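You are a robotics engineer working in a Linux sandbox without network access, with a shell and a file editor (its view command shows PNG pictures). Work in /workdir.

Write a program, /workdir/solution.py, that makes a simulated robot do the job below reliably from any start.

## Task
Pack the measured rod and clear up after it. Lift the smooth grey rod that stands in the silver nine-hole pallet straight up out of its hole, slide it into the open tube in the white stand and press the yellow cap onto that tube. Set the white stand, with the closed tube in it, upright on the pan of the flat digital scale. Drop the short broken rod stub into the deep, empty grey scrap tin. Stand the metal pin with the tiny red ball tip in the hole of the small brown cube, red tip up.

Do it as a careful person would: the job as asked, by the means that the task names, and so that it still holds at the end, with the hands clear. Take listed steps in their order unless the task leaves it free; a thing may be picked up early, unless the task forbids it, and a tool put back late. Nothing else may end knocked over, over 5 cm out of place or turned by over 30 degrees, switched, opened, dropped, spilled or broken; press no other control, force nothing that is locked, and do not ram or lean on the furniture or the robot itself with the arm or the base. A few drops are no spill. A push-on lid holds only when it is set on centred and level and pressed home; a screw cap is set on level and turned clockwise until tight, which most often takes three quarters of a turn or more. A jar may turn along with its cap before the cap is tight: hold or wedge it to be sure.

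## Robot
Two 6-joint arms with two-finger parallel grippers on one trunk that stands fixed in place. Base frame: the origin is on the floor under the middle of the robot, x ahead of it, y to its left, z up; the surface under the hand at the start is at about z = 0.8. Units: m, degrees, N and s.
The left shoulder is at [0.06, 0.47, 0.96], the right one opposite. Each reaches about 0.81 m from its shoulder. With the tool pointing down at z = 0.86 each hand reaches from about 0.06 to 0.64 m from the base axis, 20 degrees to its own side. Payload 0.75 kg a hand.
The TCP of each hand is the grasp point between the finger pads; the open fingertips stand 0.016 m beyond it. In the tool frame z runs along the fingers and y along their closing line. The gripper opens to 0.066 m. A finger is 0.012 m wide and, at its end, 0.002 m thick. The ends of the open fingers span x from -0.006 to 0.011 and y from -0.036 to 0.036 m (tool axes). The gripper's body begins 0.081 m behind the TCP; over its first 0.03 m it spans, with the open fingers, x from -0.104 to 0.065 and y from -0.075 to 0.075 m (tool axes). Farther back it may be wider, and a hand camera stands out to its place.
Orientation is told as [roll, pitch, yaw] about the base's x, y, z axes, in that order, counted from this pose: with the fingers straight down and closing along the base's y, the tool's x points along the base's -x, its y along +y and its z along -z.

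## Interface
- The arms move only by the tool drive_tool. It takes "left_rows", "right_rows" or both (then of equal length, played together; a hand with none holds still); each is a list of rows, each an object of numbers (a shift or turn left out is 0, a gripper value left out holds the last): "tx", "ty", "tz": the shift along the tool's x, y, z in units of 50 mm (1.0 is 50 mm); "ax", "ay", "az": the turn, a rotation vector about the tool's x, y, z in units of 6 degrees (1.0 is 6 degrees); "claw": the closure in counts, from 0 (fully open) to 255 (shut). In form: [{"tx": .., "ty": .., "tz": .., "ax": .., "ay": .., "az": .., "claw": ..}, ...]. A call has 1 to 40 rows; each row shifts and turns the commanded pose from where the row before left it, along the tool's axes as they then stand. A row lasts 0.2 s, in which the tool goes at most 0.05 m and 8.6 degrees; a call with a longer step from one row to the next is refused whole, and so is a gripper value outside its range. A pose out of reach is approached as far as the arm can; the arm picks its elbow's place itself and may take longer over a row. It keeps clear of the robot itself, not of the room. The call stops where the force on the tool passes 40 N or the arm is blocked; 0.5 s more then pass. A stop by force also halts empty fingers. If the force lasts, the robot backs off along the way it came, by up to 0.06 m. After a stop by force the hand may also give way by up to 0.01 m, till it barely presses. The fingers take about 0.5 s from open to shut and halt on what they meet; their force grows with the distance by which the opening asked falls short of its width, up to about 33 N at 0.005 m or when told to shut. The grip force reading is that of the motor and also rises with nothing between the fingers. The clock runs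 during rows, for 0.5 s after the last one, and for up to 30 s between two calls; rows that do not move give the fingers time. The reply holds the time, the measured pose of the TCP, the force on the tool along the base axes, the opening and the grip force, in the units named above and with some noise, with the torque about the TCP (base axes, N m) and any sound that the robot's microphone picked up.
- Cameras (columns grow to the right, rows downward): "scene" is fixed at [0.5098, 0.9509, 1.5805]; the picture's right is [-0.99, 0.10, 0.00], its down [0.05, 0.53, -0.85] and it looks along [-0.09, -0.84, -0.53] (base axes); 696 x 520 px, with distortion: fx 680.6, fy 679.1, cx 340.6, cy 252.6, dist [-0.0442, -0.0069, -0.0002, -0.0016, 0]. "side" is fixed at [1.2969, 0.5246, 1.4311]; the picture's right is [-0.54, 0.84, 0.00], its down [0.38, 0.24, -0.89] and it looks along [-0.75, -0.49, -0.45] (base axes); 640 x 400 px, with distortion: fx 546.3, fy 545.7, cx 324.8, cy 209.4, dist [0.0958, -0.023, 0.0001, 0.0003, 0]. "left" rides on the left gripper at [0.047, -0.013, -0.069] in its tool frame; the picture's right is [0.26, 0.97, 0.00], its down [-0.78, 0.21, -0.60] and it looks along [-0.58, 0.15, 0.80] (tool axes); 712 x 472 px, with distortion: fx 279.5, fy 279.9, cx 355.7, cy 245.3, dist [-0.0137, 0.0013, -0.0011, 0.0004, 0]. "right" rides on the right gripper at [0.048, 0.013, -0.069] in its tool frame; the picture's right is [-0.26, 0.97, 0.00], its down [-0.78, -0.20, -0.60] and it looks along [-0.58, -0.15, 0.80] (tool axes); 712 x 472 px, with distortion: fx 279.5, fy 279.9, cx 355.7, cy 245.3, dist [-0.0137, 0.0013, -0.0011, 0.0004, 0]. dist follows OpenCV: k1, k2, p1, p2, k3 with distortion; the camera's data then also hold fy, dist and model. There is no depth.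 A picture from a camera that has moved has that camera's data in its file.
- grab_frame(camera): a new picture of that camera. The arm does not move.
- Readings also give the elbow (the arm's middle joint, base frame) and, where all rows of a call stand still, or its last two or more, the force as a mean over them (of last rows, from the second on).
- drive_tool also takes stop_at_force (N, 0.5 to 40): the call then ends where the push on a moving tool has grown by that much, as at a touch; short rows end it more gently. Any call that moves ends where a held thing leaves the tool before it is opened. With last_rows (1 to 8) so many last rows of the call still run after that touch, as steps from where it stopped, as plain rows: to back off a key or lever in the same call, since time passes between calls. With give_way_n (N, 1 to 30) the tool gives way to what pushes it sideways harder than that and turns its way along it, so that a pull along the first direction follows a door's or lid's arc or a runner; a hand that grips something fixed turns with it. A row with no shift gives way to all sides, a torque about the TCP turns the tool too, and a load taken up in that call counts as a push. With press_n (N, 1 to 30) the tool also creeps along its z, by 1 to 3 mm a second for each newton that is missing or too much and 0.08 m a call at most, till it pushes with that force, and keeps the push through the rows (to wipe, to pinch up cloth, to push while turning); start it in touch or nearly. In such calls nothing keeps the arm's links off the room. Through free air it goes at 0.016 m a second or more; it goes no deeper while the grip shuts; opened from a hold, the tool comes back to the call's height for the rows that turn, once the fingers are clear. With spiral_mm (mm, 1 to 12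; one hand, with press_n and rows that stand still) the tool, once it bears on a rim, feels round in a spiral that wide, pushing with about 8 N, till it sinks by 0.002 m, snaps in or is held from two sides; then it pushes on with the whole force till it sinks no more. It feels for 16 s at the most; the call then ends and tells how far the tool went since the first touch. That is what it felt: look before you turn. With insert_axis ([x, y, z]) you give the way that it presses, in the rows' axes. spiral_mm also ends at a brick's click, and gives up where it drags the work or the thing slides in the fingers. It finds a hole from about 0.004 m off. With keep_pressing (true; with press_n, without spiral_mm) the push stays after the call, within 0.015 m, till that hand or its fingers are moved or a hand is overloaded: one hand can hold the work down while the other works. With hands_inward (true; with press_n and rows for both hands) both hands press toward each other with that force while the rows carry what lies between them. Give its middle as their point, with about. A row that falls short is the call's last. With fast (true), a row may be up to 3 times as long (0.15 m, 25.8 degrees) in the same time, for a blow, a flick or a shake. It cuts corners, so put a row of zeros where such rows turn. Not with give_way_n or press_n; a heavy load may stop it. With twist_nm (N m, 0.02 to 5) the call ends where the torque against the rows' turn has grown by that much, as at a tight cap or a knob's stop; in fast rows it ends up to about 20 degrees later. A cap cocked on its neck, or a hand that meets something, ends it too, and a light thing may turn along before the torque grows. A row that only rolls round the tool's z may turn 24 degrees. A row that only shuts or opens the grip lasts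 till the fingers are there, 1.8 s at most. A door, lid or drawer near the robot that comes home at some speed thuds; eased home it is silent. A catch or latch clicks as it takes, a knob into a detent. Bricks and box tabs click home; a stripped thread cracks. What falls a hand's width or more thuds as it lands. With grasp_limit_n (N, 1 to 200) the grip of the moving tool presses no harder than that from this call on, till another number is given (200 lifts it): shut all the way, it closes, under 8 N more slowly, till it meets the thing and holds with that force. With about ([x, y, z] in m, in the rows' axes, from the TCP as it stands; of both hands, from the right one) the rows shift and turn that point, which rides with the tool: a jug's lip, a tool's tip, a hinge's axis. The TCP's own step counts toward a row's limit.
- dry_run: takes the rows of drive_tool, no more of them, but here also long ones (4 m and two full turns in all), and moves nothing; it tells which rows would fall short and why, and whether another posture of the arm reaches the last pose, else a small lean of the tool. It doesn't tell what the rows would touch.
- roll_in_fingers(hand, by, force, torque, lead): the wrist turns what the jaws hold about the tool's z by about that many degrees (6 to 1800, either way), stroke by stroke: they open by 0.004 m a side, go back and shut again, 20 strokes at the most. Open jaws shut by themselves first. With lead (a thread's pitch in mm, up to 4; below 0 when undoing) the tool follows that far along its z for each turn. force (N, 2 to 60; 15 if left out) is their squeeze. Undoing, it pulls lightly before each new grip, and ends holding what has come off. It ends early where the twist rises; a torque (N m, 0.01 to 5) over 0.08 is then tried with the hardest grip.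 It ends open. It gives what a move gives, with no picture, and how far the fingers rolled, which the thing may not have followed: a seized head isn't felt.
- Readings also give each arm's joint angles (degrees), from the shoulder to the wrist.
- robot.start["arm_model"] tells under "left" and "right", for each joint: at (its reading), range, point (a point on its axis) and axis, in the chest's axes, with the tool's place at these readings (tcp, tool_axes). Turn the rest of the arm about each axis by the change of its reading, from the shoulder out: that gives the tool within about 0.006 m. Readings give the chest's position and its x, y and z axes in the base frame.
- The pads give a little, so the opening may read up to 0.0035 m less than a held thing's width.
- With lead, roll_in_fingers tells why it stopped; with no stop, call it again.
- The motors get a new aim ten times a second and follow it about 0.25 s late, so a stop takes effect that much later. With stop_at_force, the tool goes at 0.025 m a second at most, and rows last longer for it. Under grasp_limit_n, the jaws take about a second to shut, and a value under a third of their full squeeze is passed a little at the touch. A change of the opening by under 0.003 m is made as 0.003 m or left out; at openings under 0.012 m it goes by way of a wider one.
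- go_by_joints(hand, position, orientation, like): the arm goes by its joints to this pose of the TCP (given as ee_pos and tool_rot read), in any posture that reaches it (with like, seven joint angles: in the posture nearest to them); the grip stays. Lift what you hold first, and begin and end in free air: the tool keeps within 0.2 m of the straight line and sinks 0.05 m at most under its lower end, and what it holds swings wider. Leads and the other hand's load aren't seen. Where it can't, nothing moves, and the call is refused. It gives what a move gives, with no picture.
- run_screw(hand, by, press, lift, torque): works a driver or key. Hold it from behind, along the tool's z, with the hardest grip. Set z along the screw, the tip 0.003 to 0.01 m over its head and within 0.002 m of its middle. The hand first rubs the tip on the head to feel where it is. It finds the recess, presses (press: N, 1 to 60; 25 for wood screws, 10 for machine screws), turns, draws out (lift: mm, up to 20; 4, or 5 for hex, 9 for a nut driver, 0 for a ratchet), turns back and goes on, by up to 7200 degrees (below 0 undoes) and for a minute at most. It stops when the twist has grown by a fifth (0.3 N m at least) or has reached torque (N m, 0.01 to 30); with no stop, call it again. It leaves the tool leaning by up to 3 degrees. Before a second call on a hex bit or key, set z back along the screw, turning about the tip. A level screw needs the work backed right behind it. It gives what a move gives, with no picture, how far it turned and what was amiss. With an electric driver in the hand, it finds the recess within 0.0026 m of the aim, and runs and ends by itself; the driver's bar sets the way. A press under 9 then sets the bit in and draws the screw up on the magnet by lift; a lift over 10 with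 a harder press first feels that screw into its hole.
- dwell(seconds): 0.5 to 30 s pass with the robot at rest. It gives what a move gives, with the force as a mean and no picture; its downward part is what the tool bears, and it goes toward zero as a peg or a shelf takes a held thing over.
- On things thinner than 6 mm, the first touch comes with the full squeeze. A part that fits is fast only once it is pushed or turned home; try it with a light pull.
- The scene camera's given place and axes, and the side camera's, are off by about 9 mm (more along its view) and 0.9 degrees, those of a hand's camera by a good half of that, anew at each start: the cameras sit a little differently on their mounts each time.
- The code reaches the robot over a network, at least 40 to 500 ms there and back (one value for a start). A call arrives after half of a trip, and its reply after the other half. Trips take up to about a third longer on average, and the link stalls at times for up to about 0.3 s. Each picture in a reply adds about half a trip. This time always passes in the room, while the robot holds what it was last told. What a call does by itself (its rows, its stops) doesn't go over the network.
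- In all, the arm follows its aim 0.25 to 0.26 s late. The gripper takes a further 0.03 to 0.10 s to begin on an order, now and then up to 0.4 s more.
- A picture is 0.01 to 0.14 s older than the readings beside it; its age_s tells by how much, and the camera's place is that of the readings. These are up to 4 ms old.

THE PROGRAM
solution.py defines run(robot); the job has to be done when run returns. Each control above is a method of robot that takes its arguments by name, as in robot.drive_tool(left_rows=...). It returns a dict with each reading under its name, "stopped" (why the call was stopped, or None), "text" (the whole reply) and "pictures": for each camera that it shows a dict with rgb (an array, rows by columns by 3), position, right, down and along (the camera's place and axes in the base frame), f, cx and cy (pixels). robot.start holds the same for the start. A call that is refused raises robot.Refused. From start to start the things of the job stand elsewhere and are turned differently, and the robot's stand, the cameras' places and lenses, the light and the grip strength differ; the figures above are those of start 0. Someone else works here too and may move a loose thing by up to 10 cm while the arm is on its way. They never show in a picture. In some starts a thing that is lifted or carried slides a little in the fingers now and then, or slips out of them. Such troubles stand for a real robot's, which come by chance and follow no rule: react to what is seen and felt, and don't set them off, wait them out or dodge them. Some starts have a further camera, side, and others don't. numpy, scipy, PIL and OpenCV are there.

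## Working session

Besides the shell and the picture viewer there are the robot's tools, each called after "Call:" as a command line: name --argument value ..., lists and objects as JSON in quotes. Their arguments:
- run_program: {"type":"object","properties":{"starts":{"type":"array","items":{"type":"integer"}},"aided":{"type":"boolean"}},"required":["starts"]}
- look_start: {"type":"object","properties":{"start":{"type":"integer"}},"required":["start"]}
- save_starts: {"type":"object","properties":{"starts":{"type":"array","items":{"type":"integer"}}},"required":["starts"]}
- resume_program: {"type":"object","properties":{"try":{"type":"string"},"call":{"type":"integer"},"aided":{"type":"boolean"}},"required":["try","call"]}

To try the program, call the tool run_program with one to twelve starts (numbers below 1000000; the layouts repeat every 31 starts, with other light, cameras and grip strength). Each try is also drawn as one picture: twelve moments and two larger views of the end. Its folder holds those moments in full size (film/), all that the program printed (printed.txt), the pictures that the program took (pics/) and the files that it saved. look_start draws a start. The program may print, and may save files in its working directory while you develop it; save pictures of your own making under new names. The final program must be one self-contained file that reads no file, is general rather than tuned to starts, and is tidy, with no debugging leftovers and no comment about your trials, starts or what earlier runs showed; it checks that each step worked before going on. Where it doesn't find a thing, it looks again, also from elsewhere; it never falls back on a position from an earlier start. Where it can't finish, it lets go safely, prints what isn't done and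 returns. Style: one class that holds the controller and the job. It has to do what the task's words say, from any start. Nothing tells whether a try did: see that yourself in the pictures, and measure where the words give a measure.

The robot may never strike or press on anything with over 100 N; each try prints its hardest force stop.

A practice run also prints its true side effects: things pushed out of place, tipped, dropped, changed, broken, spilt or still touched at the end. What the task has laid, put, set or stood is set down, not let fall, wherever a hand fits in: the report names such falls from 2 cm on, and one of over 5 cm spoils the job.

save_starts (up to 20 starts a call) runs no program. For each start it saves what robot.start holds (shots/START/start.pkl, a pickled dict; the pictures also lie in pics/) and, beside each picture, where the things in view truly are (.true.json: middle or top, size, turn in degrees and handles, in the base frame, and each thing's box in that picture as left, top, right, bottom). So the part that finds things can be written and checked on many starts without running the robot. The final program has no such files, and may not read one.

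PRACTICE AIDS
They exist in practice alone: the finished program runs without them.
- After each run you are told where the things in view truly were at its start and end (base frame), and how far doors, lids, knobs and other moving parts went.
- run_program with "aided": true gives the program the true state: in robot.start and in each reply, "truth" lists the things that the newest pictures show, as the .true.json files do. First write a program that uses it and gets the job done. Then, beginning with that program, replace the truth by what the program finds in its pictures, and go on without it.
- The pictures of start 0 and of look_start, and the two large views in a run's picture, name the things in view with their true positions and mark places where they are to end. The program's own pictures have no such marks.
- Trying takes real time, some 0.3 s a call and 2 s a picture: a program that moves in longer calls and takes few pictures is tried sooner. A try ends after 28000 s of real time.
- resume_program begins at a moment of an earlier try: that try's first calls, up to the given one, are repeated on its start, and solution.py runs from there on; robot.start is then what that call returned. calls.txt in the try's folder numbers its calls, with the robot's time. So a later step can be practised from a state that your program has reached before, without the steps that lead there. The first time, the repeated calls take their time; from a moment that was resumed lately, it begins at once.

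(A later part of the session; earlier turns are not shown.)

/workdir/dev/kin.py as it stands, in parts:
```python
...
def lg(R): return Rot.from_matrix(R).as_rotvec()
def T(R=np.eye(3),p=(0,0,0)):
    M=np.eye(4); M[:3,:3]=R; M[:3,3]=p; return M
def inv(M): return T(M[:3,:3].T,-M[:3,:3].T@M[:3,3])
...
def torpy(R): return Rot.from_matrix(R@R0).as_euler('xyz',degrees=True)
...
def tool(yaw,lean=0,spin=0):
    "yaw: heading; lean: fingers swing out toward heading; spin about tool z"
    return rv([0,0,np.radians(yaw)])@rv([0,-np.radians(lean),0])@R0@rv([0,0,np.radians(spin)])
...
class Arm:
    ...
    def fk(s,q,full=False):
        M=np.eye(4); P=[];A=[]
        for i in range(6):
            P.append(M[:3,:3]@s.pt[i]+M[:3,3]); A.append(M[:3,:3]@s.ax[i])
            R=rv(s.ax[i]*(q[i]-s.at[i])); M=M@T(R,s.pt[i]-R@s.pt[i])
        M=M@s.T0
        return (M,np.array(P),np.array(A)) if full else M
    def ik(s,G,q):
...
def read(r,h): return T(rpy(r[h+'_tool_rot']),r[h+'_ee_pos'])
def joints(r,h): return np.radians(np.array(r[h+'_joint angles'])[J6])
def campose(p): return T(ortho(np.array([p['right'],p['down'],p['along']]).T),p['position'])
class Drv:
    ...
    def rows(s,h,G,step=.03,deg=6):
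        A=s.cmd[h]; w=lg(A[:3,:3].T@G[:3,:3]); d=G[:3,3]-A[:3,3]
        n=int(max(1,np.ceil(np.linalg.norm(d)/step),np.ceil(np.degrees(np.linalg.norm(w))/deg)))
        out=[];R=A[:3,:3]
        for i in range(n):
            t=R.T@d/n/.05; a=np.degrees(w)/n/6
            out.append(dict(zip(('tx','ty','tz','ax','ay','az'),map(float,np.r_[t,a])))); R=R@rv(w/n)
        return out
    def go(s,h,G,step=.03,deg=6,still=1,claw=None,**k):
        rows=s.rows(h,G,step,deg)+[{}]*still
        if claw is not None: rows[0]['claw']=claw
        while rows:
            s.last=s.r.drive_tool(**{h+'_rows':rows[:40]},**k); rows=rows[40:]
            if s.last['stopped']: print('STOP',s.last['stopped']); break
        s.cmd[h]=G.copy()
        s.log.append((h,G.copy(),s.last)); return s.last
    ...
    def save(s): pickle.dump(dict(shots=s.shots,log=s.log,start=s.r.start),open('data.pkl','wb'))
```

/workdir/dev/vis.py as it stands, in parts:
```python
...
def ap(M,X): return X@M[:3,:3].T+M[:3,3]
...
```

```bash
cd /workdir; cat > dev/err.py <<'E'
import sys; sys.path.insert(0,'dev')
from vis import *
import glob
np.set_printoptions(linewidth=200,suppress=True,precision=2)
def torques(arm,q):
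    M,P,A=arm.fk(q,True)
    ms=[(1,.8,(P[1]+P[2])/2),(2,.35,(P[2]+P[3])/2),(3,.4,(P[3]+P[4])/2),(4,.12,(P[4]+P[5])/2),(5,.6,ap(M,np.array([-.01,0,-.11])))]
    return np.array([sum(A[j]@np.cross(c-P[j],[0,0,-9.81*m]) for l,m,c in ms if l>=j) for j in range(6)])
for run in sorted(glob.glob('runs/004_start*')):
    d=pickle.load(open(run+'/data.pkl','rb')); res,masks=pickle.load(open(run+'/cams2.pkl','rb'))
    h='right'; arm=Arm(d['start']['arm_model'][h]); rows=[]
    for i,C,H,qq in res:
        s=d['shots'][i]
        if s['h']!=h: continue
        Cr=campose(s['pic']); Tt=read(s['last'],h); q,_=arm.ik(Tt,joints(s['last'],h)); M,P,A=arm.fk(q,True); c=Cr[:3,3]
        Jq=np.vstack([np.cross(A,c-P).T,A.T]); tq=torques(arm,q)
        Jh=np.kron(np.eye(2),M[:3,:3]); Jb=np.vstack([np.c_[np.eye(3),np.cross(np.eye(3),c-P[0]).T],np.c_[np.zeros((3,3)),np.eye(3)]])
        e=np.r_[C[:3,3]-c,lg(C[:3,:3]@Cr[:3,:3].T)]
        rows.append((i,Jq,Jh,Jb,tq,e,np.linalg.inv(H)*.5+np.diag([.0003**2]*3+[.001**2]*3),q,np.degrees(q-joints(s['last'],h))))
    print(run, 'ik-vs-read',np.abs([r[-1] for r in rows]).max(0))
    for name,f,pr in (('off',lambda r:np.c_[r[1],r[2]],[.03]*6+[.005]*3+[.006]*3),
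        ('off+sag',lambda r:np.c_[r[1],r[2],r[1]*r[4]],[.03]*6+[.005]*3+[.006]*3+[.02]*6),
        ('off+back',lambda r:np.c_[r[1],r[2],r[1]*np.tanh(r[4]/.05)],[.03]*6+[.005]*3+[.006]*3+[.02]*6),
        ('off+sag+back',lambda r:np.c_[r[1],r[2],r[1]*r[4],r[1]*np.tanh(r[4]/.05)],[.03]*6+[.005]*3+[.006]*3+[.02]*12),
        ('off+sag+back+base',lambda r:np.c_[r[1],r[2],r[1]*r[4],r[1]*np.tanh(r[4]/.05),r[3]],[.03]*6+[.005]*3+[.006]*3+[.02]*12+[.005]*3+[.01]*3)):
        H=np.diag(1/np.array(pr)**2); b=0
        for r in rows: J=f(r); W=np.linalg.inv(r[6]); H=H+J.T@W@J; b=b+J.T@W@r[5]
        x=np.linalg.solve(H,b); E=np.array([r[5]-f(r)@x for r in rows])*([1e3]*3+[57.3]*3)
        print(' ',name,'rms',np.sqrt((E**2).mean(0)))
        if name=='off+sag+back':
            print('     off',np.degrees(x[:6]),'he',x[6:9]*1e3,np.degrees(x[9:12]),'sag',np.degrees(x[12:18]),'back',np.degrees(x[18:24]))
            if run.endswith('t2'):
                for r,e in zip(rows,E): print('      ',r[0],np.degrees(r[7]).round(0),r[4][1:],e)
E
python3 dev/err.py
```

```text
runs/004_start15 ik-vs-read [0.06 0.08 0.09 0.13 0.11 0.17]
  off rms [1.02 1.11 0.81 0.17 0.16 0.1 ]
  off+sag rms [0.91 0.98 0.44 0.17 0.17 0.1 ]
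  off+back rms [0.97 1.07 0.8  0.16 0.16 0.12]
  off+sag+back rms [0.9  0.95 0.42 0.17 0.17 0.11]
     off [-1.45  0.62  0.09  2.77  1.68  0.4 ] he [ 7.14  4.57 -0.14] [-0.88  0.49  0.04] sag [ 0.   -0.04 -0.29  0.47  0.39  0.04] back [ 0.    0.28  0.04 -0.37 -0.18  0.83]
  off+sag+back+base rms [0.31 0.4  0.27 0.06 0.08 0.08]
runs/004_start2 ik-vs-read [0.07 0.07 0.14 0.14 0.11 0.16]
  off rms [1.88 2.18 0.74 0.41 0.29 0.21]
  off+sag rms [1.78 2.12 0.59 0.37 0.3  0.22]
  off+back rms [1.83 2.11 0.74 0.39 0.31 0.26]
  off+sag+back rms [1.75 2.03 0.58 0.4  0.31 0.24]
     off [-1.1   0.63 -0.03  1.55  2.29 -3.09] he [-0.34 -1.13  2.88] [-0.01 -0.25 -0.37] sag [ 0.   -0.04 -0.24  0.6   0.48  0.01] back [ 0.    0.28 -0.01 -0.59 -0.31  0.16]
       0 [14. 10. 79.  0. 91. 29.] [5.53 3.49 0.03 0.05 0.  ] [ 2.41  1.14  0.17 -0.11  0.18  0.18]
       1 [14. 11. 87.  0. 82. -0.] [ 5.59  3.47 -0.    0.06  0.  ] [ 2.16  0.87  0.07 -0.18 -0.02  0.14]
       2 [ 14.  -5. 113.   1.  43.  -1.] [ 4.22  3.6  -0.    0.34  0.  ] [ 1.76  0.33 -1.12  0.35 -0.    0.09]
       3 [  3.  -1. 108.  28.  56. -64.] [ 4.51  3.51 -0.26  0.15  0.  ] [ 0.76  0.68 -1.08  0.27  0.11  0.17]
       4 [ 14.  11.  88.   0.  81. -80.] [ 5.52  3.42 -0.06  0.01 -0.  ] [ 1.5  -0.3  -0.19  0.12 -0.25  0.19]
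       5 [ 26.   1. 105. -30.  62.  74.] [4.7  3.46 0.29 0.1  0.  ] [ 5.19  6.54 -0.65 -1.49  1.17 -0.95]
       6 [ 14.  11.  87.   0.  81. 100.] [ 5.51  3.4   0.05 -0.01  0.  ] [2.33 1.02 0.25 0.17 0.42 0.08]
       7 [ 31.  21.  78. -22. 101. 130.] [ 6.14  3.18  0.26 -0.22 -0.  ] [ 1.96 -0.73  0.77  0.1   0.13  0.14]
       8 [ 32.  22.  89. -22.  89. 136.] [ 6.04  2.99  0.24 -0.24  0.  ] [ 2.08 -1.31  0.8   0.1   0.14 -0.01]
       9 [ 31.  22.  78. -22. 101. 130.] [ 6.2   3.16  0.26 -0.23 -0.  ] [ 2.07 -0.57  0.68  0.08  0.14  0.12]
       10 [18. 14. 85. -0. 70.  0.] [ 5.97  3.56  0.    0.16 -0.  ] [ 1.99  1.26  0.12 -0.04  0.17  0.09]
       11 [30. 24. 71. -0. 66.  0.] [6.88 3.69 0.   0.25 0.  ] [-0.05  1.01 -0.15 -0.02 -0.05  0.01]
       12 [30. 26. 78. -0. 56.  0.] [6.97 3.6  0.   0.26 0.  ] [-0.05  1.1  -0.18 -0.   -0.03  0.01]
       13 [ 38.  23.  93. -39.  39.  64.] [ 6.57  3.42  0.24  0.17 -0.  ] [ 0.06 -0.39  0.08  0.41  0.4  -0.2 ]
       14 [41. 31. 75. -1. 34.  0.] [ 7.54  3.73  0.    0.42 -0.  ] [-1.77 -0.69  0.07  0.28  0.18  0.15]
       15 [41. 37. 79. -0. 24.  0.] [ 7.69  3.51  0.    0.42 -0.  ] [-0.1  -1.4   0.4   0.36  0.28  0.43]
       19 [41. 32. 71. -1. 39.  0.] [ 7.61  3.75  0.    0.4  -0.  ] [-1.36 -0.73 -0.27  0.28  0.26  0.26]
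       20 [41. 20. 80. -0. 81.  0.] [ 6.38  3.44  0.    0.04 -0.  ] [-0.6  -1.37 -0.07 -0.33 -0.26  0.1 ]
       21 [40. 24. 91. -0. 65.  0.] [ 6.41  3.19  0.    0.06 -0.  ] [-0.36 -1.83  0.54 -0.36 -0.24  0.05]
       22 [40. 21. 85. -0. 76. 60.] [ 6.33  3.31  0.05  0.01 -0.  ] [ 0.23 -1.4   0.25 -0.24  0.21  0.01]
       23 [ 37.   6. 106.  -0.  70.   0.] [ 4.9   3.26  0.    0.05 -0.  ] [ 0.14 -2.43 -0.46 -0.21 -0.25  0.05]
       24 [ 37.   9. 111.  -0.  59.   0.] [ 4.98  3.03  0.    0.06 -0.  ] [ 0.17 -2.66  0.24 -0.23 -0.26  0.04]
       25 [ 60.   0. 138. -82.  48. 126.] [ 3.66  2.56  0.31 -0.3   0.  ] [ 2.44 -5.05  0.21  0.42  0.01 -0.02]
       26 [ 31. -13. 124.  -0.  15.  -0.] [ 3.56  3.72  0.    0.51 -0.  ] [-0.05 -0.87 -1.4   0.72  0.16  0.27]
       27 [31.  0. 94. -0. 66. -0.] [ 4.83  3.69  0.    0.26 -0.  ] [-0.03 -0.69 -0.96  0.02 -0.07  0.07]
  off+sag+back+base rms [0.81 1.47 0.18 0.34 0.22 0.2 ]
runs/004_start22 ik-vs-read [0.07 0.1  0.19 0.21 0.14 0.2 ]
  off rms [0.71 0.6  0.88 0.18 0.17 0.09]
  off+sag rms [0.66 0.59 0.51 0.17 0.17 0.09]
  off+back rms [0.71 0.63 0.88 0.17 0.16 0.09]
  off+sag+back rms [0.66 0.61 0.51 0.16 0.18 0.09]
     off [ 0.01  0.54 -0.92 -0.18  0.84 -0.5 ] he [1.51 0.26 0.53] [-0.09  0.18  0.09] sag [ 0.   -0.07  0.19  0.43 -0.14  0.03] back [ 0.    0.24 -0.41  0.04  0.1   0.56]
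  off+sag+back+base rms [0.4  0.51 0.32 0.07 0.1  0.07]
runs/004_start5 ik-vs-read [0.07 0.05 0.13 0.27 0.14 0.29]
  off rms [1.72 0.85 1.61 0.22 0.23 0.12]
  off+sag rms [1.68 1.   1.27 0.23 0.2  0.13]
  off+back rms [1.72 0.86 1.61 0.21 0.23 0.13]
  off+sag+back rms [1.66 1.01 1.27 0.22 0.21 0.13]
     off [ 0.96 -0.42  0.94 -1.98 -0.88 -2.46] he [-4.58  0.28  7.78] [ 0.2  -0.3  -0.04] sag [ 0.    0.07 -0.24 -0.62  0.24 -0.06] back [ 0.   -0.19  0.42  0.13 -0.05 -1.28]
  off+sag+back+base rms [1.43 0.49 1.23 0.15 0.16 0.11]
```

```bash
cd /workdir; python3 - <<'E'
s=open('dev/err.py').read()
a=s.index("    for name,f,pr in")
s=s[:a].replace("q,np.degrees(q-joints(s['last'],h))))","q,Jl,np.degrees(q-joints(s['last'],h))))").replace("        e=np.r_[C","""        Jl=[];Rk=np.eye(3)
        for j in range(5):
            Rk=Rk@rv(arm.ax[j]*(q[j]-arm.at[j])); Jl.append(np.vstack([np.c_[Rk,np.cross(Rk.T,c-P[j+1]).T],np.c_[np.zeros((3,3)),Rk]]))
        Jl=np.hstack(Jl)
        e=np.r_[C""")+'''    B=[.03]*6+[.005]*3+[.006]*3+[.004]*3+[.01]*3
    for name,f,pr in (('base',lambda r:np.c_[r[1],r[2],r[3]],B),
        ('+sag',lambda r:np.c_[r[1],r[2],r[3],r[1]*r[4]],B+[.01]*6),
        ('+back',lambda r:np.c_[r[1],r[2],r[3],r[1]*np.tanh(r[4]/.05)],B+[.003]*6),
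        ('+sag+back',lambda r:np.c_[r[1],r[2],r[3],r[1]*r[4],r[1]*np.tanh(r[4]/.05)],B+[.01]*6+[.003]*6),
        ('+sag+back+links',lambda r:np.c_[r[1],r[2],r[3],r[1]*r[4],r[1]*np.tanh(r[4]/.05),r[8]],B+[.01]*6+[.003]*6+([.001]*3+[.003]*3)*5),
        ('+sag+back+gain',lambda r:np.c_[r[1],r[2],r[3],r[1]*r[4],r[1]*np.tanh(r[4]/.05),r[1]*np.sin(r[7]),r[1]*np.cos(r[7])],B+[.01]*6+[.003]*6+[.01]*12),
        ):
        k=np.ones(len(rows))
        for it in range(8):
            H=np.diag(1/np.array(pr)**2); b=0
            for r,kk in zip(rows,k): J=f(r); W=np.linalg.inv(r[6])*kk; H=H+J.T@W@J; b=b+J.T@W@r[5]
            x=np.linalg.solve(H,b); E=np.array([r[5]-f(r)@x for r in rows]); chi=np.array([e@np.linalg.solve(r[6],e) for e,r in zip(E,rows)]); k=1/(1+(chi/12)**2); E=E*([1e3]*3+[57.3]*3)
        print(' ',name,'rms',np.sqrt((E[chi<25]**2).mean(0)),'chi %.2f'%np.median(chi),[r[0] for r,c in zip(rows,chi) if c>25])
        if name=='+sag+back':
            print('     off',np.degrees(x[:6]),'he',x[6:9]*1e3,np.degrees(x[9:12]),'base',x[12:15]*1e3,np.degrees(x[15:18]),'sag',np.degrees(x[18:24]),'back',np.degrees(x[24:30]))
            sd=np.sqrt(np.diag(np.linalg.inv(H))); print('     he sd',sd[6:9]*1e3,np.degrees(sd[9:12]))
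'''
open('dev/err.py','w').write(s.replace("[.0003**2]*3+[.001**2]*3","[.0002**2]*3+[.0006**2]*3"))
E
python3 dev/err.py
```

```text
runs/004_start15 ik-vs-read [0.06 0.08 0.09 0.13 0.11 0.17]
  base rms [0.22 0.3  0.47 0.07 0.07 0.05] chi 6.02 [15, 26]
  +sag rms [0.24 0.37 0.29 0.06 0.08 0.06] chi 4.53 [15]
  +back rms [0.22 0.29 0.47 0.07 0.07 0.06] chi 6.02 [15, 26]
  +sag+back rms [0.24 0.29 0.29 0.06 0.08 0.05] chi 4.34 [15, 26]
     off [-0.76  0.23  0.37  2.91  1.56  0.93] he [ 6.87  4.97 -0.15] [-0.65  0.28  0.01] base [ 5.86 -2.9  -0.08] [-0.05 -0.06 -0.08] sag [ 0.   -0.01 -0.15 -0.09  0.13 -0.01] back [ 0.    0.    0.   -0.02 -0.03 -0.02]
     he sd [0.13 0.29 0.23] [0.02 0.03 0.34]
  +sag+back+links rms [0.26 0.32 0.25 0.06 0.06 0.06] chi 2.91 [15]
  +sag+back+gain rms [0.24 0.34 0.24 0.06 0.08 0.06] chi 2.99 [15]
runs/004_start2 ik-vs-read [0.07 0.07 0.14 0.14 0.11 0.16]
  base rms [0.22 0.32 0.17 0.07 0.08 0.06] chi 4.59 [5, 15, 26]
  +sag rms [0.23 0.32 0.17 0.06 0.08 0.06] chi 4.26 [5, 15, 26]
  +back rms [0.22 0.32 0.17 0.07 0.08 0.06] chi 4.64 [5, 15, 26]
  +sag+back rms [0.23 0.33 0.18 0.06 0.08 0.06] chi 4.41 [5, 15, 26]
     off [-0.14  0.3   0.43  1.75  2.11 -2.57] he [-1.01 -0.08  3.26] [ 0.34 -0.56 -0.1 ] base [ 8.9  -5.5  -0.25] [ 0.13 -0.48 -0.02] sag [ 0.    0.   -0.04 -0.02 -0.02 -0.01] back [ 0.    0.    0.   -0.05 -0.04 -0.01]
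     he sd [0.15 0.29 0.25] [0.02 0.04 0.34]
  +sag+back+links rms [0.22 0.31 0.14 0.04 0.06 0.05] chi 3.15 [5, 15]
  +sag+back+gain rms [0.22 0.32 0.16 0.06 0.07 0.06] chi 3.74 [5, 15, 26]
runs/004_start22 ik-vs-read [0.07 0.1  0.19 0.21 0.14 0.2 ]
  base rms [0.37 0.47 0.39 0.07 0.1  0.06] chi 2.52 [15]
  +sag rms [0.36 0.49 0.33 0.07 0.1  0.06] chi 2.11 [15]
  +back rms [0.37 0.48 0.39 0.07 0.1  0.06] chi 2.28 [15]
  +sag+back rms [0.36 0.49 0.33 0.07 0.1  0.06] chi 2.13 [15]
     off [ 0.16 -0.6  -0.06 -0.41  0.93 -0.24] he [2.03 0.24 0.35] [0.06 0.21 0.  ] base [ 2.06  0.91 -1.35] [-0.06  0.63  0.02] sag [ 0.   -0.   -0.06 -0.01  0.1  -0.02] back [ 0.   -0.01 -0.    0.01  0.01 -0.04]
     he sd [0.13 0.29 0.2 ] [0.02 0.03 0.34]
  +sag+back+links rms [0.45 0.37 0.25 0.07 0.1  0.06] chi 1.95 [15]
  +sag+back+gain rms [0.42 0.4  0.24 0.07 0.1  0.06] chi 2.37 [15]
runs/004_start5 ik-vs-read [0.07 0.05 0.13 0.27 0.14 0.29]
  base rms [0.28 0.52 0.39 0.1  0.09 0.09] chi 4.41 [8, 26]
  +sag rms [0.34 0.5  0.35 0.08 0.09 0.09] chi 4.63 [8, 26]
  +back rms [0.29 0.5  0.38 0.1  0.09 0.1 ] chi 4.45 [8, 26]
  +sag+back rms [0.33 0.5  0.35 0.08 0.09 0.09] chi 4.19 [8, 26]
     off [ 0.57  0.77 -0.   -1.73 -0.81 -2.69] he [-4.96 -0.16  7.76] [-0.05 -0.13 -0.1 ] base [-3.2   0.49 -0.42] [-0.16 -0.63  0.06] sag [ 0.   -0.01 -0.04 -0.04 -0.05 -0.  ] back [ 0.    0.01 -0.   -0.05 -0.02 -0.01]
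     he sd [0.14 0.29 0.25] [0.02 0.03 0.34]
  +sag+back+links rms [0.32 0.47 0.32 0.08 0.08 0.1 ] chi 3.02 [8, 26]
  +sag+back+gain rms [0.35 0.47 0.31 0.08 0.09 0.09] chi 4.02 [8, 26]
```

```bash
cd /workdir
cat > solution.py <<'E'
import sys; sys.path.insert(0,'/workdir/dev')
from kin import *
def run(robot):
    D=Drv(robot); h='right'; arm=D.arm[h]
    try:
        D.go('left',T(tool(0),[.3,.42,1.08]))
        G=T(tool(35,25,0),[.5,-.16,1.03])
        D.last=robot.go_by_joints(hand=h,position=list(G[:3,3]),orientation=list(torpy(G[:3,:3]))); D.cmd[h]=G
        q,_=arm.ik(G,joints(D.last,h))
        sg=np.array([1,1,1,1,-1,1])
        for st in [0,0]+[.3]*4+[.04]*16+[0,0]+[-.1]*16+[-.04]*10+[0,0]+[1.5,0,-1.5,0,3,0,-3,0]:
            q=q+np.radians(st)*sg; D.go(h,arm.fk(q),still=1)
    finally: D.save()
E
```

```text
(no output)
```

Call:
run_program --starts '[1,3]'

```text
start 1: the program ran to its end; ended at 80 s after 62 calls; force stops 0; side effects: none; picture: runs/005_start1/film.png
truly, at the start (base frame, m): carbide rod blank middle [0.519, -0.372, 0.894], turned -180.0 degrees; yellow cap packing tube top [0.55, -0.246, 0.809], turned -180.0 degrees; packing tube middle [0.55, -0.246, 0.85], turned -180.0 degrees; tube stand middle [0.55, -0.246, 0.82], turned -180.0 degrees; flat digital scale pan top [0.588, -0.096, 0.818], turned -90.0 degrees; broken rod stub middle [0.399, -0.08, 0.815], turned -129.0 degrees; carbide scrap tin middle [0.386, 0.009, 0.838], turned -11.0 degrees; ruby tipped master pin middle [0.455, -0.376, 0.869], turned -180.0 degrees; master pin stand bore top [0.37, -0.296, 0.808], turned -180.0 degrees; master pin stand middle [0.37, -0.296, 0.82], turned -180.0 degrees; tube cap middle [0.42, -0.226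, 0.814], turned -180.0 degrees; aluminium rod pallet middle [0.482, -0.414, 0.833], turned -180.0 degrees; oil felt tin middle [0.38, 0.184, 0.808], turned -180.0 degrees; flat digital scale tare button middle [0.484, -0.151, 0.819], slid to -0.0 (shut 0.0, open 0.002); flat digital scale middle [0.57, -0.096, 0.809], turned -90.0 degrees; felt oiling block middle [0.39, 0.304, 0.812], turned -165.0 degrees
truly, at the end (base frame, m): carbide rod blank middle [0.519, -0.372, 0.894], turned -180.0 degrees; yellow cap packing tube top [0.55, -0.246, 0.809], turned -180.0 degrees; packing tube middle [0.55, -0.246, 0.85], turned -180.0 degrees; tube stand middle [0.55, -0.246, 0.82], turned -180.0 degrees; flat digital scale pan top [0.588, -0.096, 0.818], turned -90.0 degrees; broken rod stub middle [0.399, -0.08, 0.815], turned -129.0 degrees; carbide scrap tin middle [0.386, 0.009, 0.838], turned -11.0 degrees; ruby tipped master pin middle [0.455, -0.376, 0.869], turned -180.0 degrees; master pin stand bore top [0.37, -0.296, 0.808], turned -180.0 degrees; flat digital scale tare button middle [0.484, -0.151, 0.819], slid to -0.0 (shut 0.0, open 0.002); flat digital scale middle [0.57, -0.096, 0.809], turned -90.0 degrees; tube cap middle [0.42, -0.226, 0.814], turned -180.0 degrees; master pin stand middle [0.37, -0.296, 0.82], turned -180.0 degrees; rubber stamp middle [0.4, 0.55, 0.839], turned -100.0 degrees; aluminium rod pallet middle [0.482, -0.414, 0.833], turned -180.0 degrees; felt oiling block middle [0.39, 0.304, 0.812], turned -165.0 degrees
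truly, parts that move: flat digital scale tare button slides from 0 (shut) to 2 (open) mm: -0 at the start, -0 to -0 on the way, -0 at the end

start 3: the program ran to its end; ended at 71 s after 62 calls; force stops 0; side effects: none; picture: runs/005_start3/film.png
truly, at the start (base frame, m): carbide rod blank middle [0.469, -0.206, 0.894], turned -180.0 degrees; yellow cap packing tube top [0.5, -0.08, 0.809], turned -180.0 degrees; packing tube middle [0.5, -0.08, 0.85], turned -180.0 degrees; tube stand middle [0.5, -0.08, 0.82], turned -180.0 degrees; flat digital scale pan top [0.538, 0.07, 0.818], turned -90.0 degrees; broken rod stub middle [0.373, 0.102, 0.815], turned 16.0 degrees; carbide scrap tin middle [0.426, 0.214, 0.838], turned 1.0 degrees; ruby tipped master pin middle [0.405, -0.21, 0.869], turned -180.0 degrees; master pin stand bore top [0.32, -0.13, 0.808], turned -180.0 degrees; master pin stand middle [0.32, -0.13, 0.82], turned -180.0 degrees; flat digital scale tare button middle [0.434, 0.015, 0.819], slid to -0.0 (shut 0.0, open 0.002); tube cap middle [0.37, -0.06, 0.814], turned -180.0 degrees; aluminium rod pallet middle [0.432, -0.248, 0.833], turned -180.0 degrees; flat digital scale middle [0.52, 0.07, 0.809], turned -90.0 degrees; oil felt tin middle [0.33, 0.35, 0.808], turned -180.0 degrees
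truly, at the end (base frame, m): carbide rod blank middle [0.469, -0.206, 0.894], turned -180.0 degrees; yellow cap packing tube top [0.5, -0.08, 0.809], turned -180.0 degrees; packing tube middle [0.5, -0.08, 0.85], turned -180.0 degrees; tube stand middle [0.5, -0.08, 0.82], turned -180.0 degrees; flat digital scale pan top [0.538, 0.07, 0.818], turned -90.0 degrees; broken rod stub middle [0.373, 0.102, 0.815], turned 16.0 degrees; carbide scrap tin middle [0.426, 0.214, 0.838], turned 1.0 degrees; ruby tipped master pin middle [0.405, -0.21, 0.869], turned -180.0 degrees; master pin stand bore top [0.32, -0.13, 0.808], turned -180.0 degrees; aluminium rod pallet middle [0.432, -0.248, 0.833], turned -180.0 degrees; tube cap middle [0.37, -0.06, 0.814], turned -180.0 degrees; master pin stand middle [0.32, -0.13, 0.82], turned -180.0 degrees; flat digital scale tare button middle [0.434, 0.015, 0.819], slid to -0.0 (shut 0.0, open 0.002); felt oiling block middle [0.34, 0.47, 0.812], turned -165.0 degrees; oil felt tin middle [0.33, 0.35, 0.808], turned -180.0 degrees; rubber stamp middle [0.35, 0.55, 0.839], turned -100.0 degrees
truly, parts that move: flat digital scale tare button slides from 0 (shut) to 2 (open) mm: -0 at the start, -0 to -0 on the way, -0 at the end
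```

```bash
cd /workdir; cat > dev/fric.py <<'E'
import sys; sys.path.insert(0,'dev')
from kin import *
import glob
np.set_printoptions(linewidth=200,suppress=True,precision=2,floatmode='fixed',sign=' ')
for run in ['runs/005_start1','runs/005_start3']:
    d=pickle.load(open(run+'/data.pkl','rb')); arm=Arm(d['start']['arm_model']['right']); q0=None
    for i,(h,G,r) in enumerate(d['log']):
        if h!='right': continue
        q,_=arm.ik(read(r,h),joints(r,h)); qc,_=arm.ik(G,q)
        if q0 is None: q0=qc
        M,P,A=arm.fk(q,True); J=np.vstack([np.cross(A,M[:3,3]-P).T,A.T]); tau=J.T@np.r_[r['right_force'],r['right_ft_torque']]
        if run.endswith('1') or i in(22,23,24,50,51,52) or i>52: print('%.2f'%np.degrees(qc-q0)[0],np.degrees(qc-q),tau)
    print()
E
python3 dev/fric.py
```

```text
0.00 [ 0.08 -0.06 -1.08  0.10  0.04 -0.25] [-0.29  0.89  4.21  0.02  3.22  0.08]
0.00 [ 0.07 -0.11 -0.98  0.10 -0.01 -0.25] [-0.20  0.59  3.69  0.06  2.91  0.08]
0.30 [ 0.03 -0.07 -0.61  0.31  0.08  0.04] [-0.69 -0.22  1.77 -0.23  1.37 -0.00]
0.60 [-0.09 -0.17 -0.38  0.28 -0.05  0.03] [-0.26 -2.30 -1.10 -0.20  0.29 -0.11]
0.90 [-0.04 -0.23 -0.20  0.28 -0.15  0.14] [-0.57 -2.92 -2.70 -0.29 -0.62 -0.08]
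1.20 [-0.08 -0.32 -0.03  0.31 -0.12  0.17] [-0.14 -3.32 -2.90 -0.16 -0.64 -0.12]
1.24 [-0.04 -0.34  0.03  0.35 -0.23  0.21] [-0.27 -2.70 -2.11 -0.17 -0.28 -0.06]
1.28 [-0.02 -0.41  0.02  0.39 -0.20  0.23] [-0.24 -1.58 -0.18 -0.18  0.74 -0.07]
1.32 [ 0.03 -0.38 -0.15  0.43 -0.02  0.28] [ 0.01 -2.32 -2.41 -0.10 -0.66 -0.09]
1.36 [ 0.03 -0.39 -0.11  0.04 -0.20  0.21] [-0.08 -1.03  1.05 -0.11  0.97 -0.02]
1.40 [ 0.12 -0.36 -0.17  0.06 -0.13  0.30] [ 0.47 -1.21  0.34  0.08  0.67 -0.04]
1.44 [ 0.16 -0.39 -0.07  0.10 -0.26  0.34] [-0.14 -1.52 -0.63 -0.13  0.15 -0.03]
1.48 [ 0.11 -0.44 -0.06  0.13 -0.28  0.40] [-0.34 -1.18  0.42 -0.11  0.83  0.00]
1.52 [ 0.13 -0.40 -0.05  0.18 -0.28  0.42] [-0.74 -1.20  0.33 -0.19  0.78  0.02]
1.56 [ 0.05 -0.34 -0.11  0.16 -0.24  0.38] [-0.09 -1.03  0.61 -0.01  0.92 -0.02]
1.60 [ 0.08 -0.38  0.05  0.20 -0.41  0.40] [-0.23 -0.88  0.74 -0.06  0.96 -0.04]
1.64 [ 0.11 -0.33  0.01  0.24 -0.39  0.44] [-0.02 -2.03 -0.86  0.08  0.43  0.01]
1.68 [ 0.00 -0.31  0.04  0.39 -0.40  0.19] [-0.84 -2.81 -1.99 -0.21 -0.15  0.00]
1.72 [ 0.09 -0.35  0.06 -0.19 -0.42  0.39] [ 0.49 -0.59  1.35  0.09  1.02 -0.01]
1.76 [ 0.14 -0.37  0.16 -0.16 -0.56  0.44] [ 0.31 -1.12  0.46  0.06  0.71 -0.01]
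1.80 [ 0.21 -0.45  0.11 -0.14 -0.48  0.52] [-0.20 -1.64 -0.04 -0.07  0.74 -0.02]
1.84 [ 0.23 -0.47  0.23 -0.10 -0.64  0.54] [-0.46 -1.25  0.36 -0.18  0.88 -0.01]
1.84 [ 0.22 -0.49  0.21 -0.09 -0.60  0.53] [-0.47 -0.91  0.53 -0.15  0.85 -0.00]
1.84 [ 0.22 -0.48  0.13 -0.09 -0.53  0.52] [-0.27 -1.03  0.83 -0.07  1.16  0.01]
1.74 [ 0.11 -0.60  0.04 -0.19 -0.42  0.41] [ 0.11  0.81  3.92 -0.01  2.46 -0.02]
1.64 [-0.01 -0.71 -0.03  0.02 -0.35  0.24] [-0.35  0.96  2.66 -0.09  1.70 -0.01]
1.54 [-0.15 -0.84 -0.13 -0.06 -0.23  0.10] [ 0.51  0.17  0.84  0.21  0.53  0.02]
1.44 [-0.09 -0.97 -0.15 -0.23 -0.17  0.17] [ 0.30 -1.61 -2.31  0.23 -0.84  0.07]
1.34 [ 0.01 -1.08 -0.28 -0.31 -0.04  0.25] [-0.43 -0.04 -0.77 -0.11 -0.61  0.04]
1.24 [-0.06 -1.16 -0.37 -0.31 -0.08  0.12] [ 0.09  1.98  3.41  0.13  1.59  0.08]
1.14 [-0.02 -1.25 -0.42 -0.35 -0.15  0.13] [ 0.50  2.84  4.65  0.17  2.21  0.07]
1.04 [ 0.00 -1.33 -0.53 -0.17  0.13  0.29] [ 0.16 -0.10 -1.79  0.15 -1.06  0.05]
0.94 [-0.09 -1.43 -0.61 -0.12  0.21  0.02] [ 0.54  2.51  2.60  0.24  0.84  0.08]
0.84 [-0.01 -1.50 -0.69 -0.22  0.26  0.18] [ 0.57  2.27  1.97  0.14  0.35 -0.00]
0.74 [-0.08 -1.63 -0.64  0.03  0.13  0.12] [ 0.30  2.26  1.79  0.17  0.22  0.03]
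0.64 [-0.19 -1.69 -0.54 -0.06 -0.02  0.01] [ 0.47  3.80  4.32  0.19  1.58  0.04]
0.54 [-0.24 -1.80 -0.33 -0.14 -0.21 -0.15] [ 0.12  2.96  3.55  0.09  1.29  0.06]
0.44 [-0.10 -1.86 -0.37 -0.16 -0.32  0.03] [ 0.09  2.90  2.53  0.03  0.73 -0.01]
0.34 [-0.23 -1.88 -0.58  0.05  0.01 -0.15] [ 0.34  3.16  2.35  0.18  0.44  0.03]
0.24 [-0.22 -2.03 -0.45 -0.10 -0.18 -0.13] [ 0.27  3.59  2.66  0.07  0.39  0.03]
0.20 [-0.12 -2.06 -0.33 -0.19 -0.31 -0.01] [ 0.24  3.32  2.93 -0.03  0.69 -0.02]
0.16 [-0.13 -2.04 -0.34  0.05 -0.26 -0.07] [ 0.10  4.00  3.86  0.14  1.13  0.06]
0.12 [-0.09 -2.01 -0.24 -0.03 -0.33 -0.01] [-0.20  3.82  3.91 -0.00  1.29  0.06]
0.08 [-0.08 -2.08 -0.09  0.03 -0.46 -0.04] [ 0.55  2.27  1.50  0.18  0.00  0.04]
0.04 [-0.11 -2.10 -0.08 -0.02 -0.48 -0.07] [ 0.26  2.19  1.09  0.07 -0.31  0.00]
-0.00 [-0.02 -2.08 -0.14 -0.11 -0.49  0.03] [ 0.71  4.11  3.08  0.19  0.50 -0.01]
-0.04 [-0.04 -2.05 -0.21 -0.16 -0.38  0.01] [ 0.33  2.39  0.80  0.08 -0.59  0.01]
-0.08 [-0.13 -2.09 -0.22  0.23 -0.38 -0.18] [-0.37  0.69 -2.11 -0.04 -1.84  0.00]
-0.12 [-0.18 -2.10 -0.23  0.19 -0.38 -0.22] [-0.16  1.96 -0.15 -0.06 -1.08 -0.02]
-0.16 [-0.20 -2.15 -0.21  0.14 -0.30 -0.24] [-0.39  2.53  1.28 -0.11 -0.27  0.03]
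-0.16 [-0.18 -2.15 -0.12  0.13 -0.39 -0.22] [ 0.38  2.34  0.96  0.17 -0.45  0.03]
-0.16 [-0.16 -2.05 -0.22  0.13 -0.29 -0.20] [ 0.39  2.27  0.89  0.13 -0.46  0.03]
1.34 [-0.11 -0.55 -0.17  0.41 -0.21 -0.11] [ 0.07 -2.59 -3.09 -0.07 -1.09 -0.08]
1.34 [-0.09 -0.53 -0.27  0.29 -0.12 -0.04] [-0.46 -2.64 -3.16 -0.24 -1.13 -0.08]
-0.16 [-0.19 -2.05 -0.91 -0.27  0.40 -0.14] [ 0.40  3.67  3.55  0.21  1.04  0.05]
-0.16 [-0.17 -2.07 -0.75 -0.28  0.26 -0.12] [ 0.08  3.10  3.01  0.15  0.85  0.09]
2.84 [-0.02 -0.57  0.08  0.17  0.02  0.12] [ 0.16 -3.04 -2.17  0.02 -0.19 -0.07]
2.84 [-0.03 -0.57 -0.01  0.17  0.12  0.11] [-0.29 -2.22 -1.35 -0.19  0.09 -0.08]
-0.16 [-0.27 -3.40  0.54 -0.10 -0.40 -0.10] [ 0.06  4.00  2.77  0.15  0.30  0.08]
-0.16 [-0.26 -3.41  0.66  0.01 -0.42 -0.14] [ 0.02  3.54  2.27  0.09  0.10  0.02]

1.84 [-0.01 -0.41 -0.04  0.10 -0.21  0.05] [ 0.47 -0.71  1.26  0.04  1.06 -0.05]
1.84 [ 0.04 -0.48  0.04 -0.04 -0.33  0.15] [-0.25 -0.99  0.80 -0.22  0.81 -0.06]
1.84 [ 0.04 -0.48  0.01 -0.04 -0.30  0.15] [-0.21 -0.98  0.81 -0.18  0.86 -0.05]
-0.16 [-0.11 -2.07 -0.41 -0.09 -0.18  0.13] [-0.00  1.47 -0.62  0.14 -1.08  0.07]
-0.16 [-0.08 -2.10 -0.25 -0.11 -0.31  0.16] [ 0.35  1.51 -0.11  0.22 -0.71  0.06]
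-0.16 [-0.07 -2.10 -0.19 -0.11 -0.36  0.18] [ 0.16  1.85 -0.18  0.17 -0.91  0.09]
1.34 [-0.00 -0.57 -0.02  0.35 -0.34  0.30] [-0.09 -2.78 -3.61 -0.16 -1.41 -0.09]
1.34 [-0.01 -0.60 -0.01  0.35 -0.41  0.28] [-0.19 -2.57 -3.09 -0.16 -1.12 -0.09]
-0.16 [-0.09 -2.07 -0.93 -0.06  0.15  0.04] [ 0.22  3.56  3.17  0.17  0.87  0.02]
-0.16 [-0.06 -2.06 -0.82 -0.07  0.12  0.08] [ 0.11  3.53  2.77  0.11  0.61 -0.02]
2.84 [ 0.04 -0.12 -0.18  0.23  0.03  0.25] [-0.73 -3.38 -3.17 -0.34 -0.83 -0.10]
2.84 [ 0.04 -0.18 -0.16  0.23 -0.03  0.24] [ 0.05 -2.92 -2.92 -0.08 -0.83 -0.10]
-0.16 [-0.05 -2.56 -0.59 -0.30 -0.02  0.19] [ 0.77  4.19  3.34  0.44  0.68  0.15]
-0.16 [-0.04 -2.49 -0.56 -0.30 -0.01  0.20] [-0.01  4.27  3.39  0.15  0.70  0.11]
```

```bash
cd /workdir; cat > dev/fric2.py <<'E'
import sys; sys.path.insert(0,'dev')
from kin import *
np.set_printoptions(linewidth=200,suppress=True,precision=2,floatmode='fixed',sign=' ')
for run,sel in [('runs/004_start5',range(100)),('runs/005_start1',list(range(1,62,3))+[54,56,57,59,60])]:
    d=pickle.load(open(run+'/data.pkl','rb')); arm=Arm(d['start']['arm_model']['right']); q0=None
    for i,(h,G,r) in enumerate(d['log']):
        if h!='right': continue
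        q,_=arm.ik(read(r,h),joints(r,h)); qc,_=arm.ik(G,q); M=read(r,h)
        if q0 is None: q0=qc
        if i in sel: print(i,''.join('-0+'[int(np.sign(np.round(a*57,1)))+1] for a in qc-q0),np.degrees(qc-q),(G-M)[:3,3]*1e3,np.degrees(lg(G[:3,:3]@M[:3,:3].T)),r['right_joint angles'][1],r['right_force'][2])
        q0=qc
    print()
E
python3 dev/fric2.py
```

```text
1 000000 [-0.10  0.30 -0.29 -0.21  0.22  0.06] [ 1.00 -1.30 -0.80] [-0.26  0.17 -0.17] 14.7 -9.1
2 0++0-- [ 0.17  0.45  0.44 -0.20 -0.29 -0.24] [-0.60  0.50 -5.70] [-0.35  0.53  0.43] 14.9 8.3
3 0-+0-0 [ 0.20 -1.27  0.48 -0.49 -0.51  0.42] [-1.50  0.00  7.30] [ 0.08 -1.32 -0.02] -0.9 2.7
4 -+-++- [-0.14  0.68 -0.69 -0.06  0.13  0.06] [ 3.40 -0.80 -1.00] [-0.03  0.13 -0.12] 2.4 -5.0
5 ++--+- [ 0.34  0.64 -0.70 -0.46  0.35  0.16] [ 1.80  1.50 -1.20] [-0.52  0.16  0.23] 14.7 -7.0
6 +-+--+ [ 0.23  0.60 -0.49 -0.50  0.24  0.20] [ 2.00  1.20 -1.00] [-0.53  0.01  0.08] 5.1 -5.7
7 -+-+++ [-0.05  0.48 -0.43 -0.18  0.08  0.54] [ 2.00 -0.50 -1.40] [-0.21  0.08 -0.57] 14.8 -2.5
8 ++--++ [-0.03  0.24 -0.09 -0.22  0.06  0.20] [ 0.70 -0.60 -1.00] [-0.31 -0.04 -0.20] 25.2 -6.1
9 ++++-+ [ 0.17  0.43  0.91  0.03 -0.65  0.39] [-2.50 -0.10 -7.30] [-0.33  0.49  0.05] 25.5 6.1
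10 ----+- [-0.29 -0.11 -0.17 -0.17  0.09 -0.01] [ 1.30 -2.30  1.80] [-0.04 -0.26 -0.30] 25.6 -7.0
11 --++-- [ 0.00  0.49 -0.54 -0.33  0.15  0.16] [ 2.20 -0.40 -1.10] [-0.31 -0.00 -0.12] 18.4 -1.2
12 ++-0-0 [ 0.04  0.57 -0.60 -0.08 -0.37 -0.05] [ 3.10  1.90 -1.30] [ 0.12 -0.39  0.09] 28.3 -5.1
13 0++0-0 [-0.02  0.58  0.24 -0.10 -0.31  0.02] [ 0.10 -0.50 -6.80] [-0.33  0.39 -0.01] 29.9 8.0
14 +-+--+ [ 0.10 -1.62  0.20 -0.39 -0.11  0.43] [  0.10   0.70  15.10] [ 0.94 -1.39 -0.02] 26.7 -2.9
15 ++-+-- [ 0.02  0.11 -0.01  0.06 -0.30 -0.22] [ 0.40  0.80 -0.50] [ 0.07 -0.20  0.17] 36.1 -3.5
16 0++0-0 [-0.05  0.22  1.00  0.28 -1.02 -0.16] [-1.60 -1.60 -7.30] [-0.01  0.25 -0.04] 41.0 5.9
17 0--0+0 [-0.04 -2.09 -0.26  0.60 -0.36 -0.58] [  0.60   1.80  26.20] [ 1.94 -1.90  0.32] 37.1 -9.5
18 --+0+0 [-0.11 -1.90  0.87  0.20 -0.18  0.07] [-2.50 -2.40 11.10] [ 0.93 -0.79 -0.21] 24.8 0.6
19 0++0-0 [-0.24  0.51  0.73  0.21 -0.73  0.09] [-0.80 -2.30 -7.70] [-0.17  0.51 -0.41] 27.5 6.3
20 0--0++ [-0.01 -1.89 -0.24  0.17  0.25  0.17] [  0.30   0.90  16.70] [ 1.33 -1.33 -0.22] 25.8 -8.9
21 --+0-- [ 0.04 -1.66  0.93  0.11 -0.76 -0.01] [-1.80 -0.60  6.70] [ 0.98 -1.14  0.01] 10.3 1.5
22 0++0-0 [ 0.20  0.56  0.47 -0.00 -0.34  0.19] [-2.70 -0.30 -6.00] [-0.42  0.56  0.01] 12.7 7.0
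23 +-+--+ [ 0.27  0.54  0.36  0.41  0.29  0.07] [-2.60 -2.00 -5.40] [-0.71  0.55 -0.26] 3.2 4.8
24 ---+-- [-0.07 -0.98 -0.71 -0.64  0.28  0.67] [ 1.20 -0.60 12.40] [ 0.67 -1.23 -0.23] -8.8 -11.0
25 0+-0+0 [-0.04  0.63 -0.59  0.25  0.36 -0.18] [ 1.40  1.40 -1.60] [-0.04  0.44  0.12] 4.5 -9.3
26 --+0++ [ 0.09 -0.69  0.43 -0.29  0.31  0.38] [-3.70 -1.40  0.70] [-0.30 -0.00 -0.30] -20.8 6.0

1 000000 [ 0.08 -0.06 -1.08  0.10  0.04 -0.25] [ 2.30  2.90  7.70] [ 0.63 -0.90  0.30] 19.1 -2.4
4 ++++-+ [-0.09 -0.17 -0.38  0.28 -0.05  0.03] [ 1.07  0.79  4.13] [ 0.58 -0.31 -0.13] 19.8 4.8
7 000000 [-0.04 -0.34  0.03  0.35 -0.23  0.21] [-0.14  0.74  3.30] [ 0.66 -0.17 -0.27] 20.6 6.0
10 000000 [ 0.03 -0.39 -0.11  0.04 -0.20  0.21] [ 0.31  0.76  4.65] [ 0.51 -0.48 -0.17] 20.8 0.5
13 000000 [ 0.11 -0.44 -0.06  0.13 -0.28  0.40] [-0.25  1.58  4.91] [ 0.69 -0.45 -0.28] 21.0 1.9
16 000000 [ 0.08 -0.38  0.05  0.20 -0.41  0.40] [-0.12  1.59  3.86] [ 0.73 -0.38 -0.32] 21.0 1.3
19 000000 [ 0.09 -0.35  0.06 -0.19 -0.42  0.39] [ 0.51  0.70  3.42] [ 0.38 -0.58 -0.26] 21.1 -0.3
22 000000 [ 0.23 -0.47  0.23 -0.10 -0.64  0.54] [-0.47  2.00  3.77] [ 0.61 -0.63 -0.27] 21.4 2.3
25 ----+- [ 0.11 -0.60  0.04 -0.19 -0.42  0.41] [ 0.36  0.80  5.93] [ 0.56 -0.79 -0.26] 21.4 -3.3
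28 ----+- [-0.09 -0.97 -0.15 -0.23 -0.17  0.17] [ 1.24 -1.02 10.39] [ 0.64 -1.13 -0.23] 21.4 4.3
31 ----+- [-0.02 -1.25 -0.42 -0.35 -0.15  0.13] [ 1.56 -0.39 14.66] [ 0.83 -1.64 -0.10] 21.4 -6.9
34 ----+- [-0.01 -1.50 -0.69 -0.22  0.26  0.18] [ 0.84 -0.40 18.33] [ 1.02 -1.65 -0.16] 21.4 -5.2
37 ----+- [-0.24 -1.80 -0.33 -0.14 -0.21 -0.15] [ 1.77 -2.04 19.41] [ 1.21 -2.02 -0.10] 21.4 -6.9
40 ----+- [-0.22 -2.03 -0.45 -0.10 -0.18 -0.13] [ 1.55 -1.82 22.29] [ 1.42 -2.25 -0.10] 21.3 -7.5
43 000000 [-0.09 -2.01 -0.24 -0.03 -0.33 -0.01] [ 0.43 -0.81 20.95] [ 1.47 -2.12 -0.08] 21.2 -8.3
46 000000 [-0.02 -2.08 -0.14 -0.11 -0.49  0.03] [ 0.20 -0.50 21.10] [ 1.47 -2.26 -0.04] 21.1 -8.5
49 000000 [-0.18 -2.10 -0.23  0.19 -0.38 -0.22] [ 0.46 -1.00 21.86] [ 1.65 -2.17  0.02] 21.1 -3.6
52 000000 [-0.16 -2.05 -0.22  0.13 -0.29 -0.20] [ 0.21 -1.23 21.14] [ 1.51 -2.07  0.02] 21.0 -4.7
54 000000 [-0.09 -0.53 -0.27  0.29 -0.12 -0.04] [ 0.75  0.56  6.94] [ 0.77 -0.57 -0.09] 21.0 6.2
55 ----+- [-0.19 -2.05 -0.91 -0.27  0.40 -0.14] [ 1.31 -2.23 24.74] [ 1.21 -2.28 -0.04] 21.0 -8.0
56 000000 [-0.17 -2.07 -0.75 -0.28  0.26 -0.12] [ 1.11 -2.23 24.04] [ 1.21 -2.28 -0.04] 20.9 -6.9
57 ++++-+ [-0.02 -0.57  0.08  0.17  0.02  0.12] [-0.71 -0.17  4.78] [ 0.45 -0.23 -0.16] 22.5 6.5
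58 000000 [-0.03 -0.57 -0.01  0.17  0.12  0.11] [-0.61 -0.17  5.28] [ 0.45 -0.23 -0.16] 22.5 4.9
59 ----+- [-0.27 -3.40  0.54 -0.10 -0.40 -0.10] [-1.69 -4.63 29.04] [ 1.76 -2.75 -0.16] 22.3 -8.2
60 000000 [-0.26 -3.41  0.66  0.01 -0.42 -0.14] [-2.29 -4.53 28.34] [ 1.78 -2.61 -0.12] 22.2 -7.3
```

```bash
cd /workdir; cat >> dev/kin.py <<'E'
def fine(arm,r,h):
    q=joints(r,h); M,P,A=arm.fk(q,True); G=read(r,h); k=np.radians(.1)/1e-4
    J=np.vstack([k*np.cross(A,M[:3,3]-P).T*.4,A.T,np.eye(6)]); e=np.r_[k*(G-M)[:3,3]*.4,lg(G[:3,:3]@M[:3,:3].T),np.zeros(6)]
    return q+np.linalg.lstsq(J,e,rcond=None)[0]
E
cat > solution.py <<'E'
import sys; sys.path.insert(0,'/workdir/dev')
from kin import *
def run(robot):
    D=Drv(robot); h='right'; arm=D.arm[h]
    try:
        D.go('left',T(tool(0),[.3,.42,1.08]))
        G=T(tool(35,25,0),[.5,-.16,1.03]); D.go(h,G)
        q,_=arm.ik(G,joints(D.last,h))
        for j,sts in ((0,[.1]*8+[-.1]*10),(4,[.15]*10+[-.15]*12),(3,[.15]*8+[-.15]*10),(2,[.2]*10+[-.2]*14),(1,[.3]*3+[-.3]*16+[0,0]+[.3]*14)):
            for st in sts:
                q[j]+=np.radians(st); D.go(h,arm.fk(q),still=1)
    finally: D.save()
E
```

```text
(no output)
```

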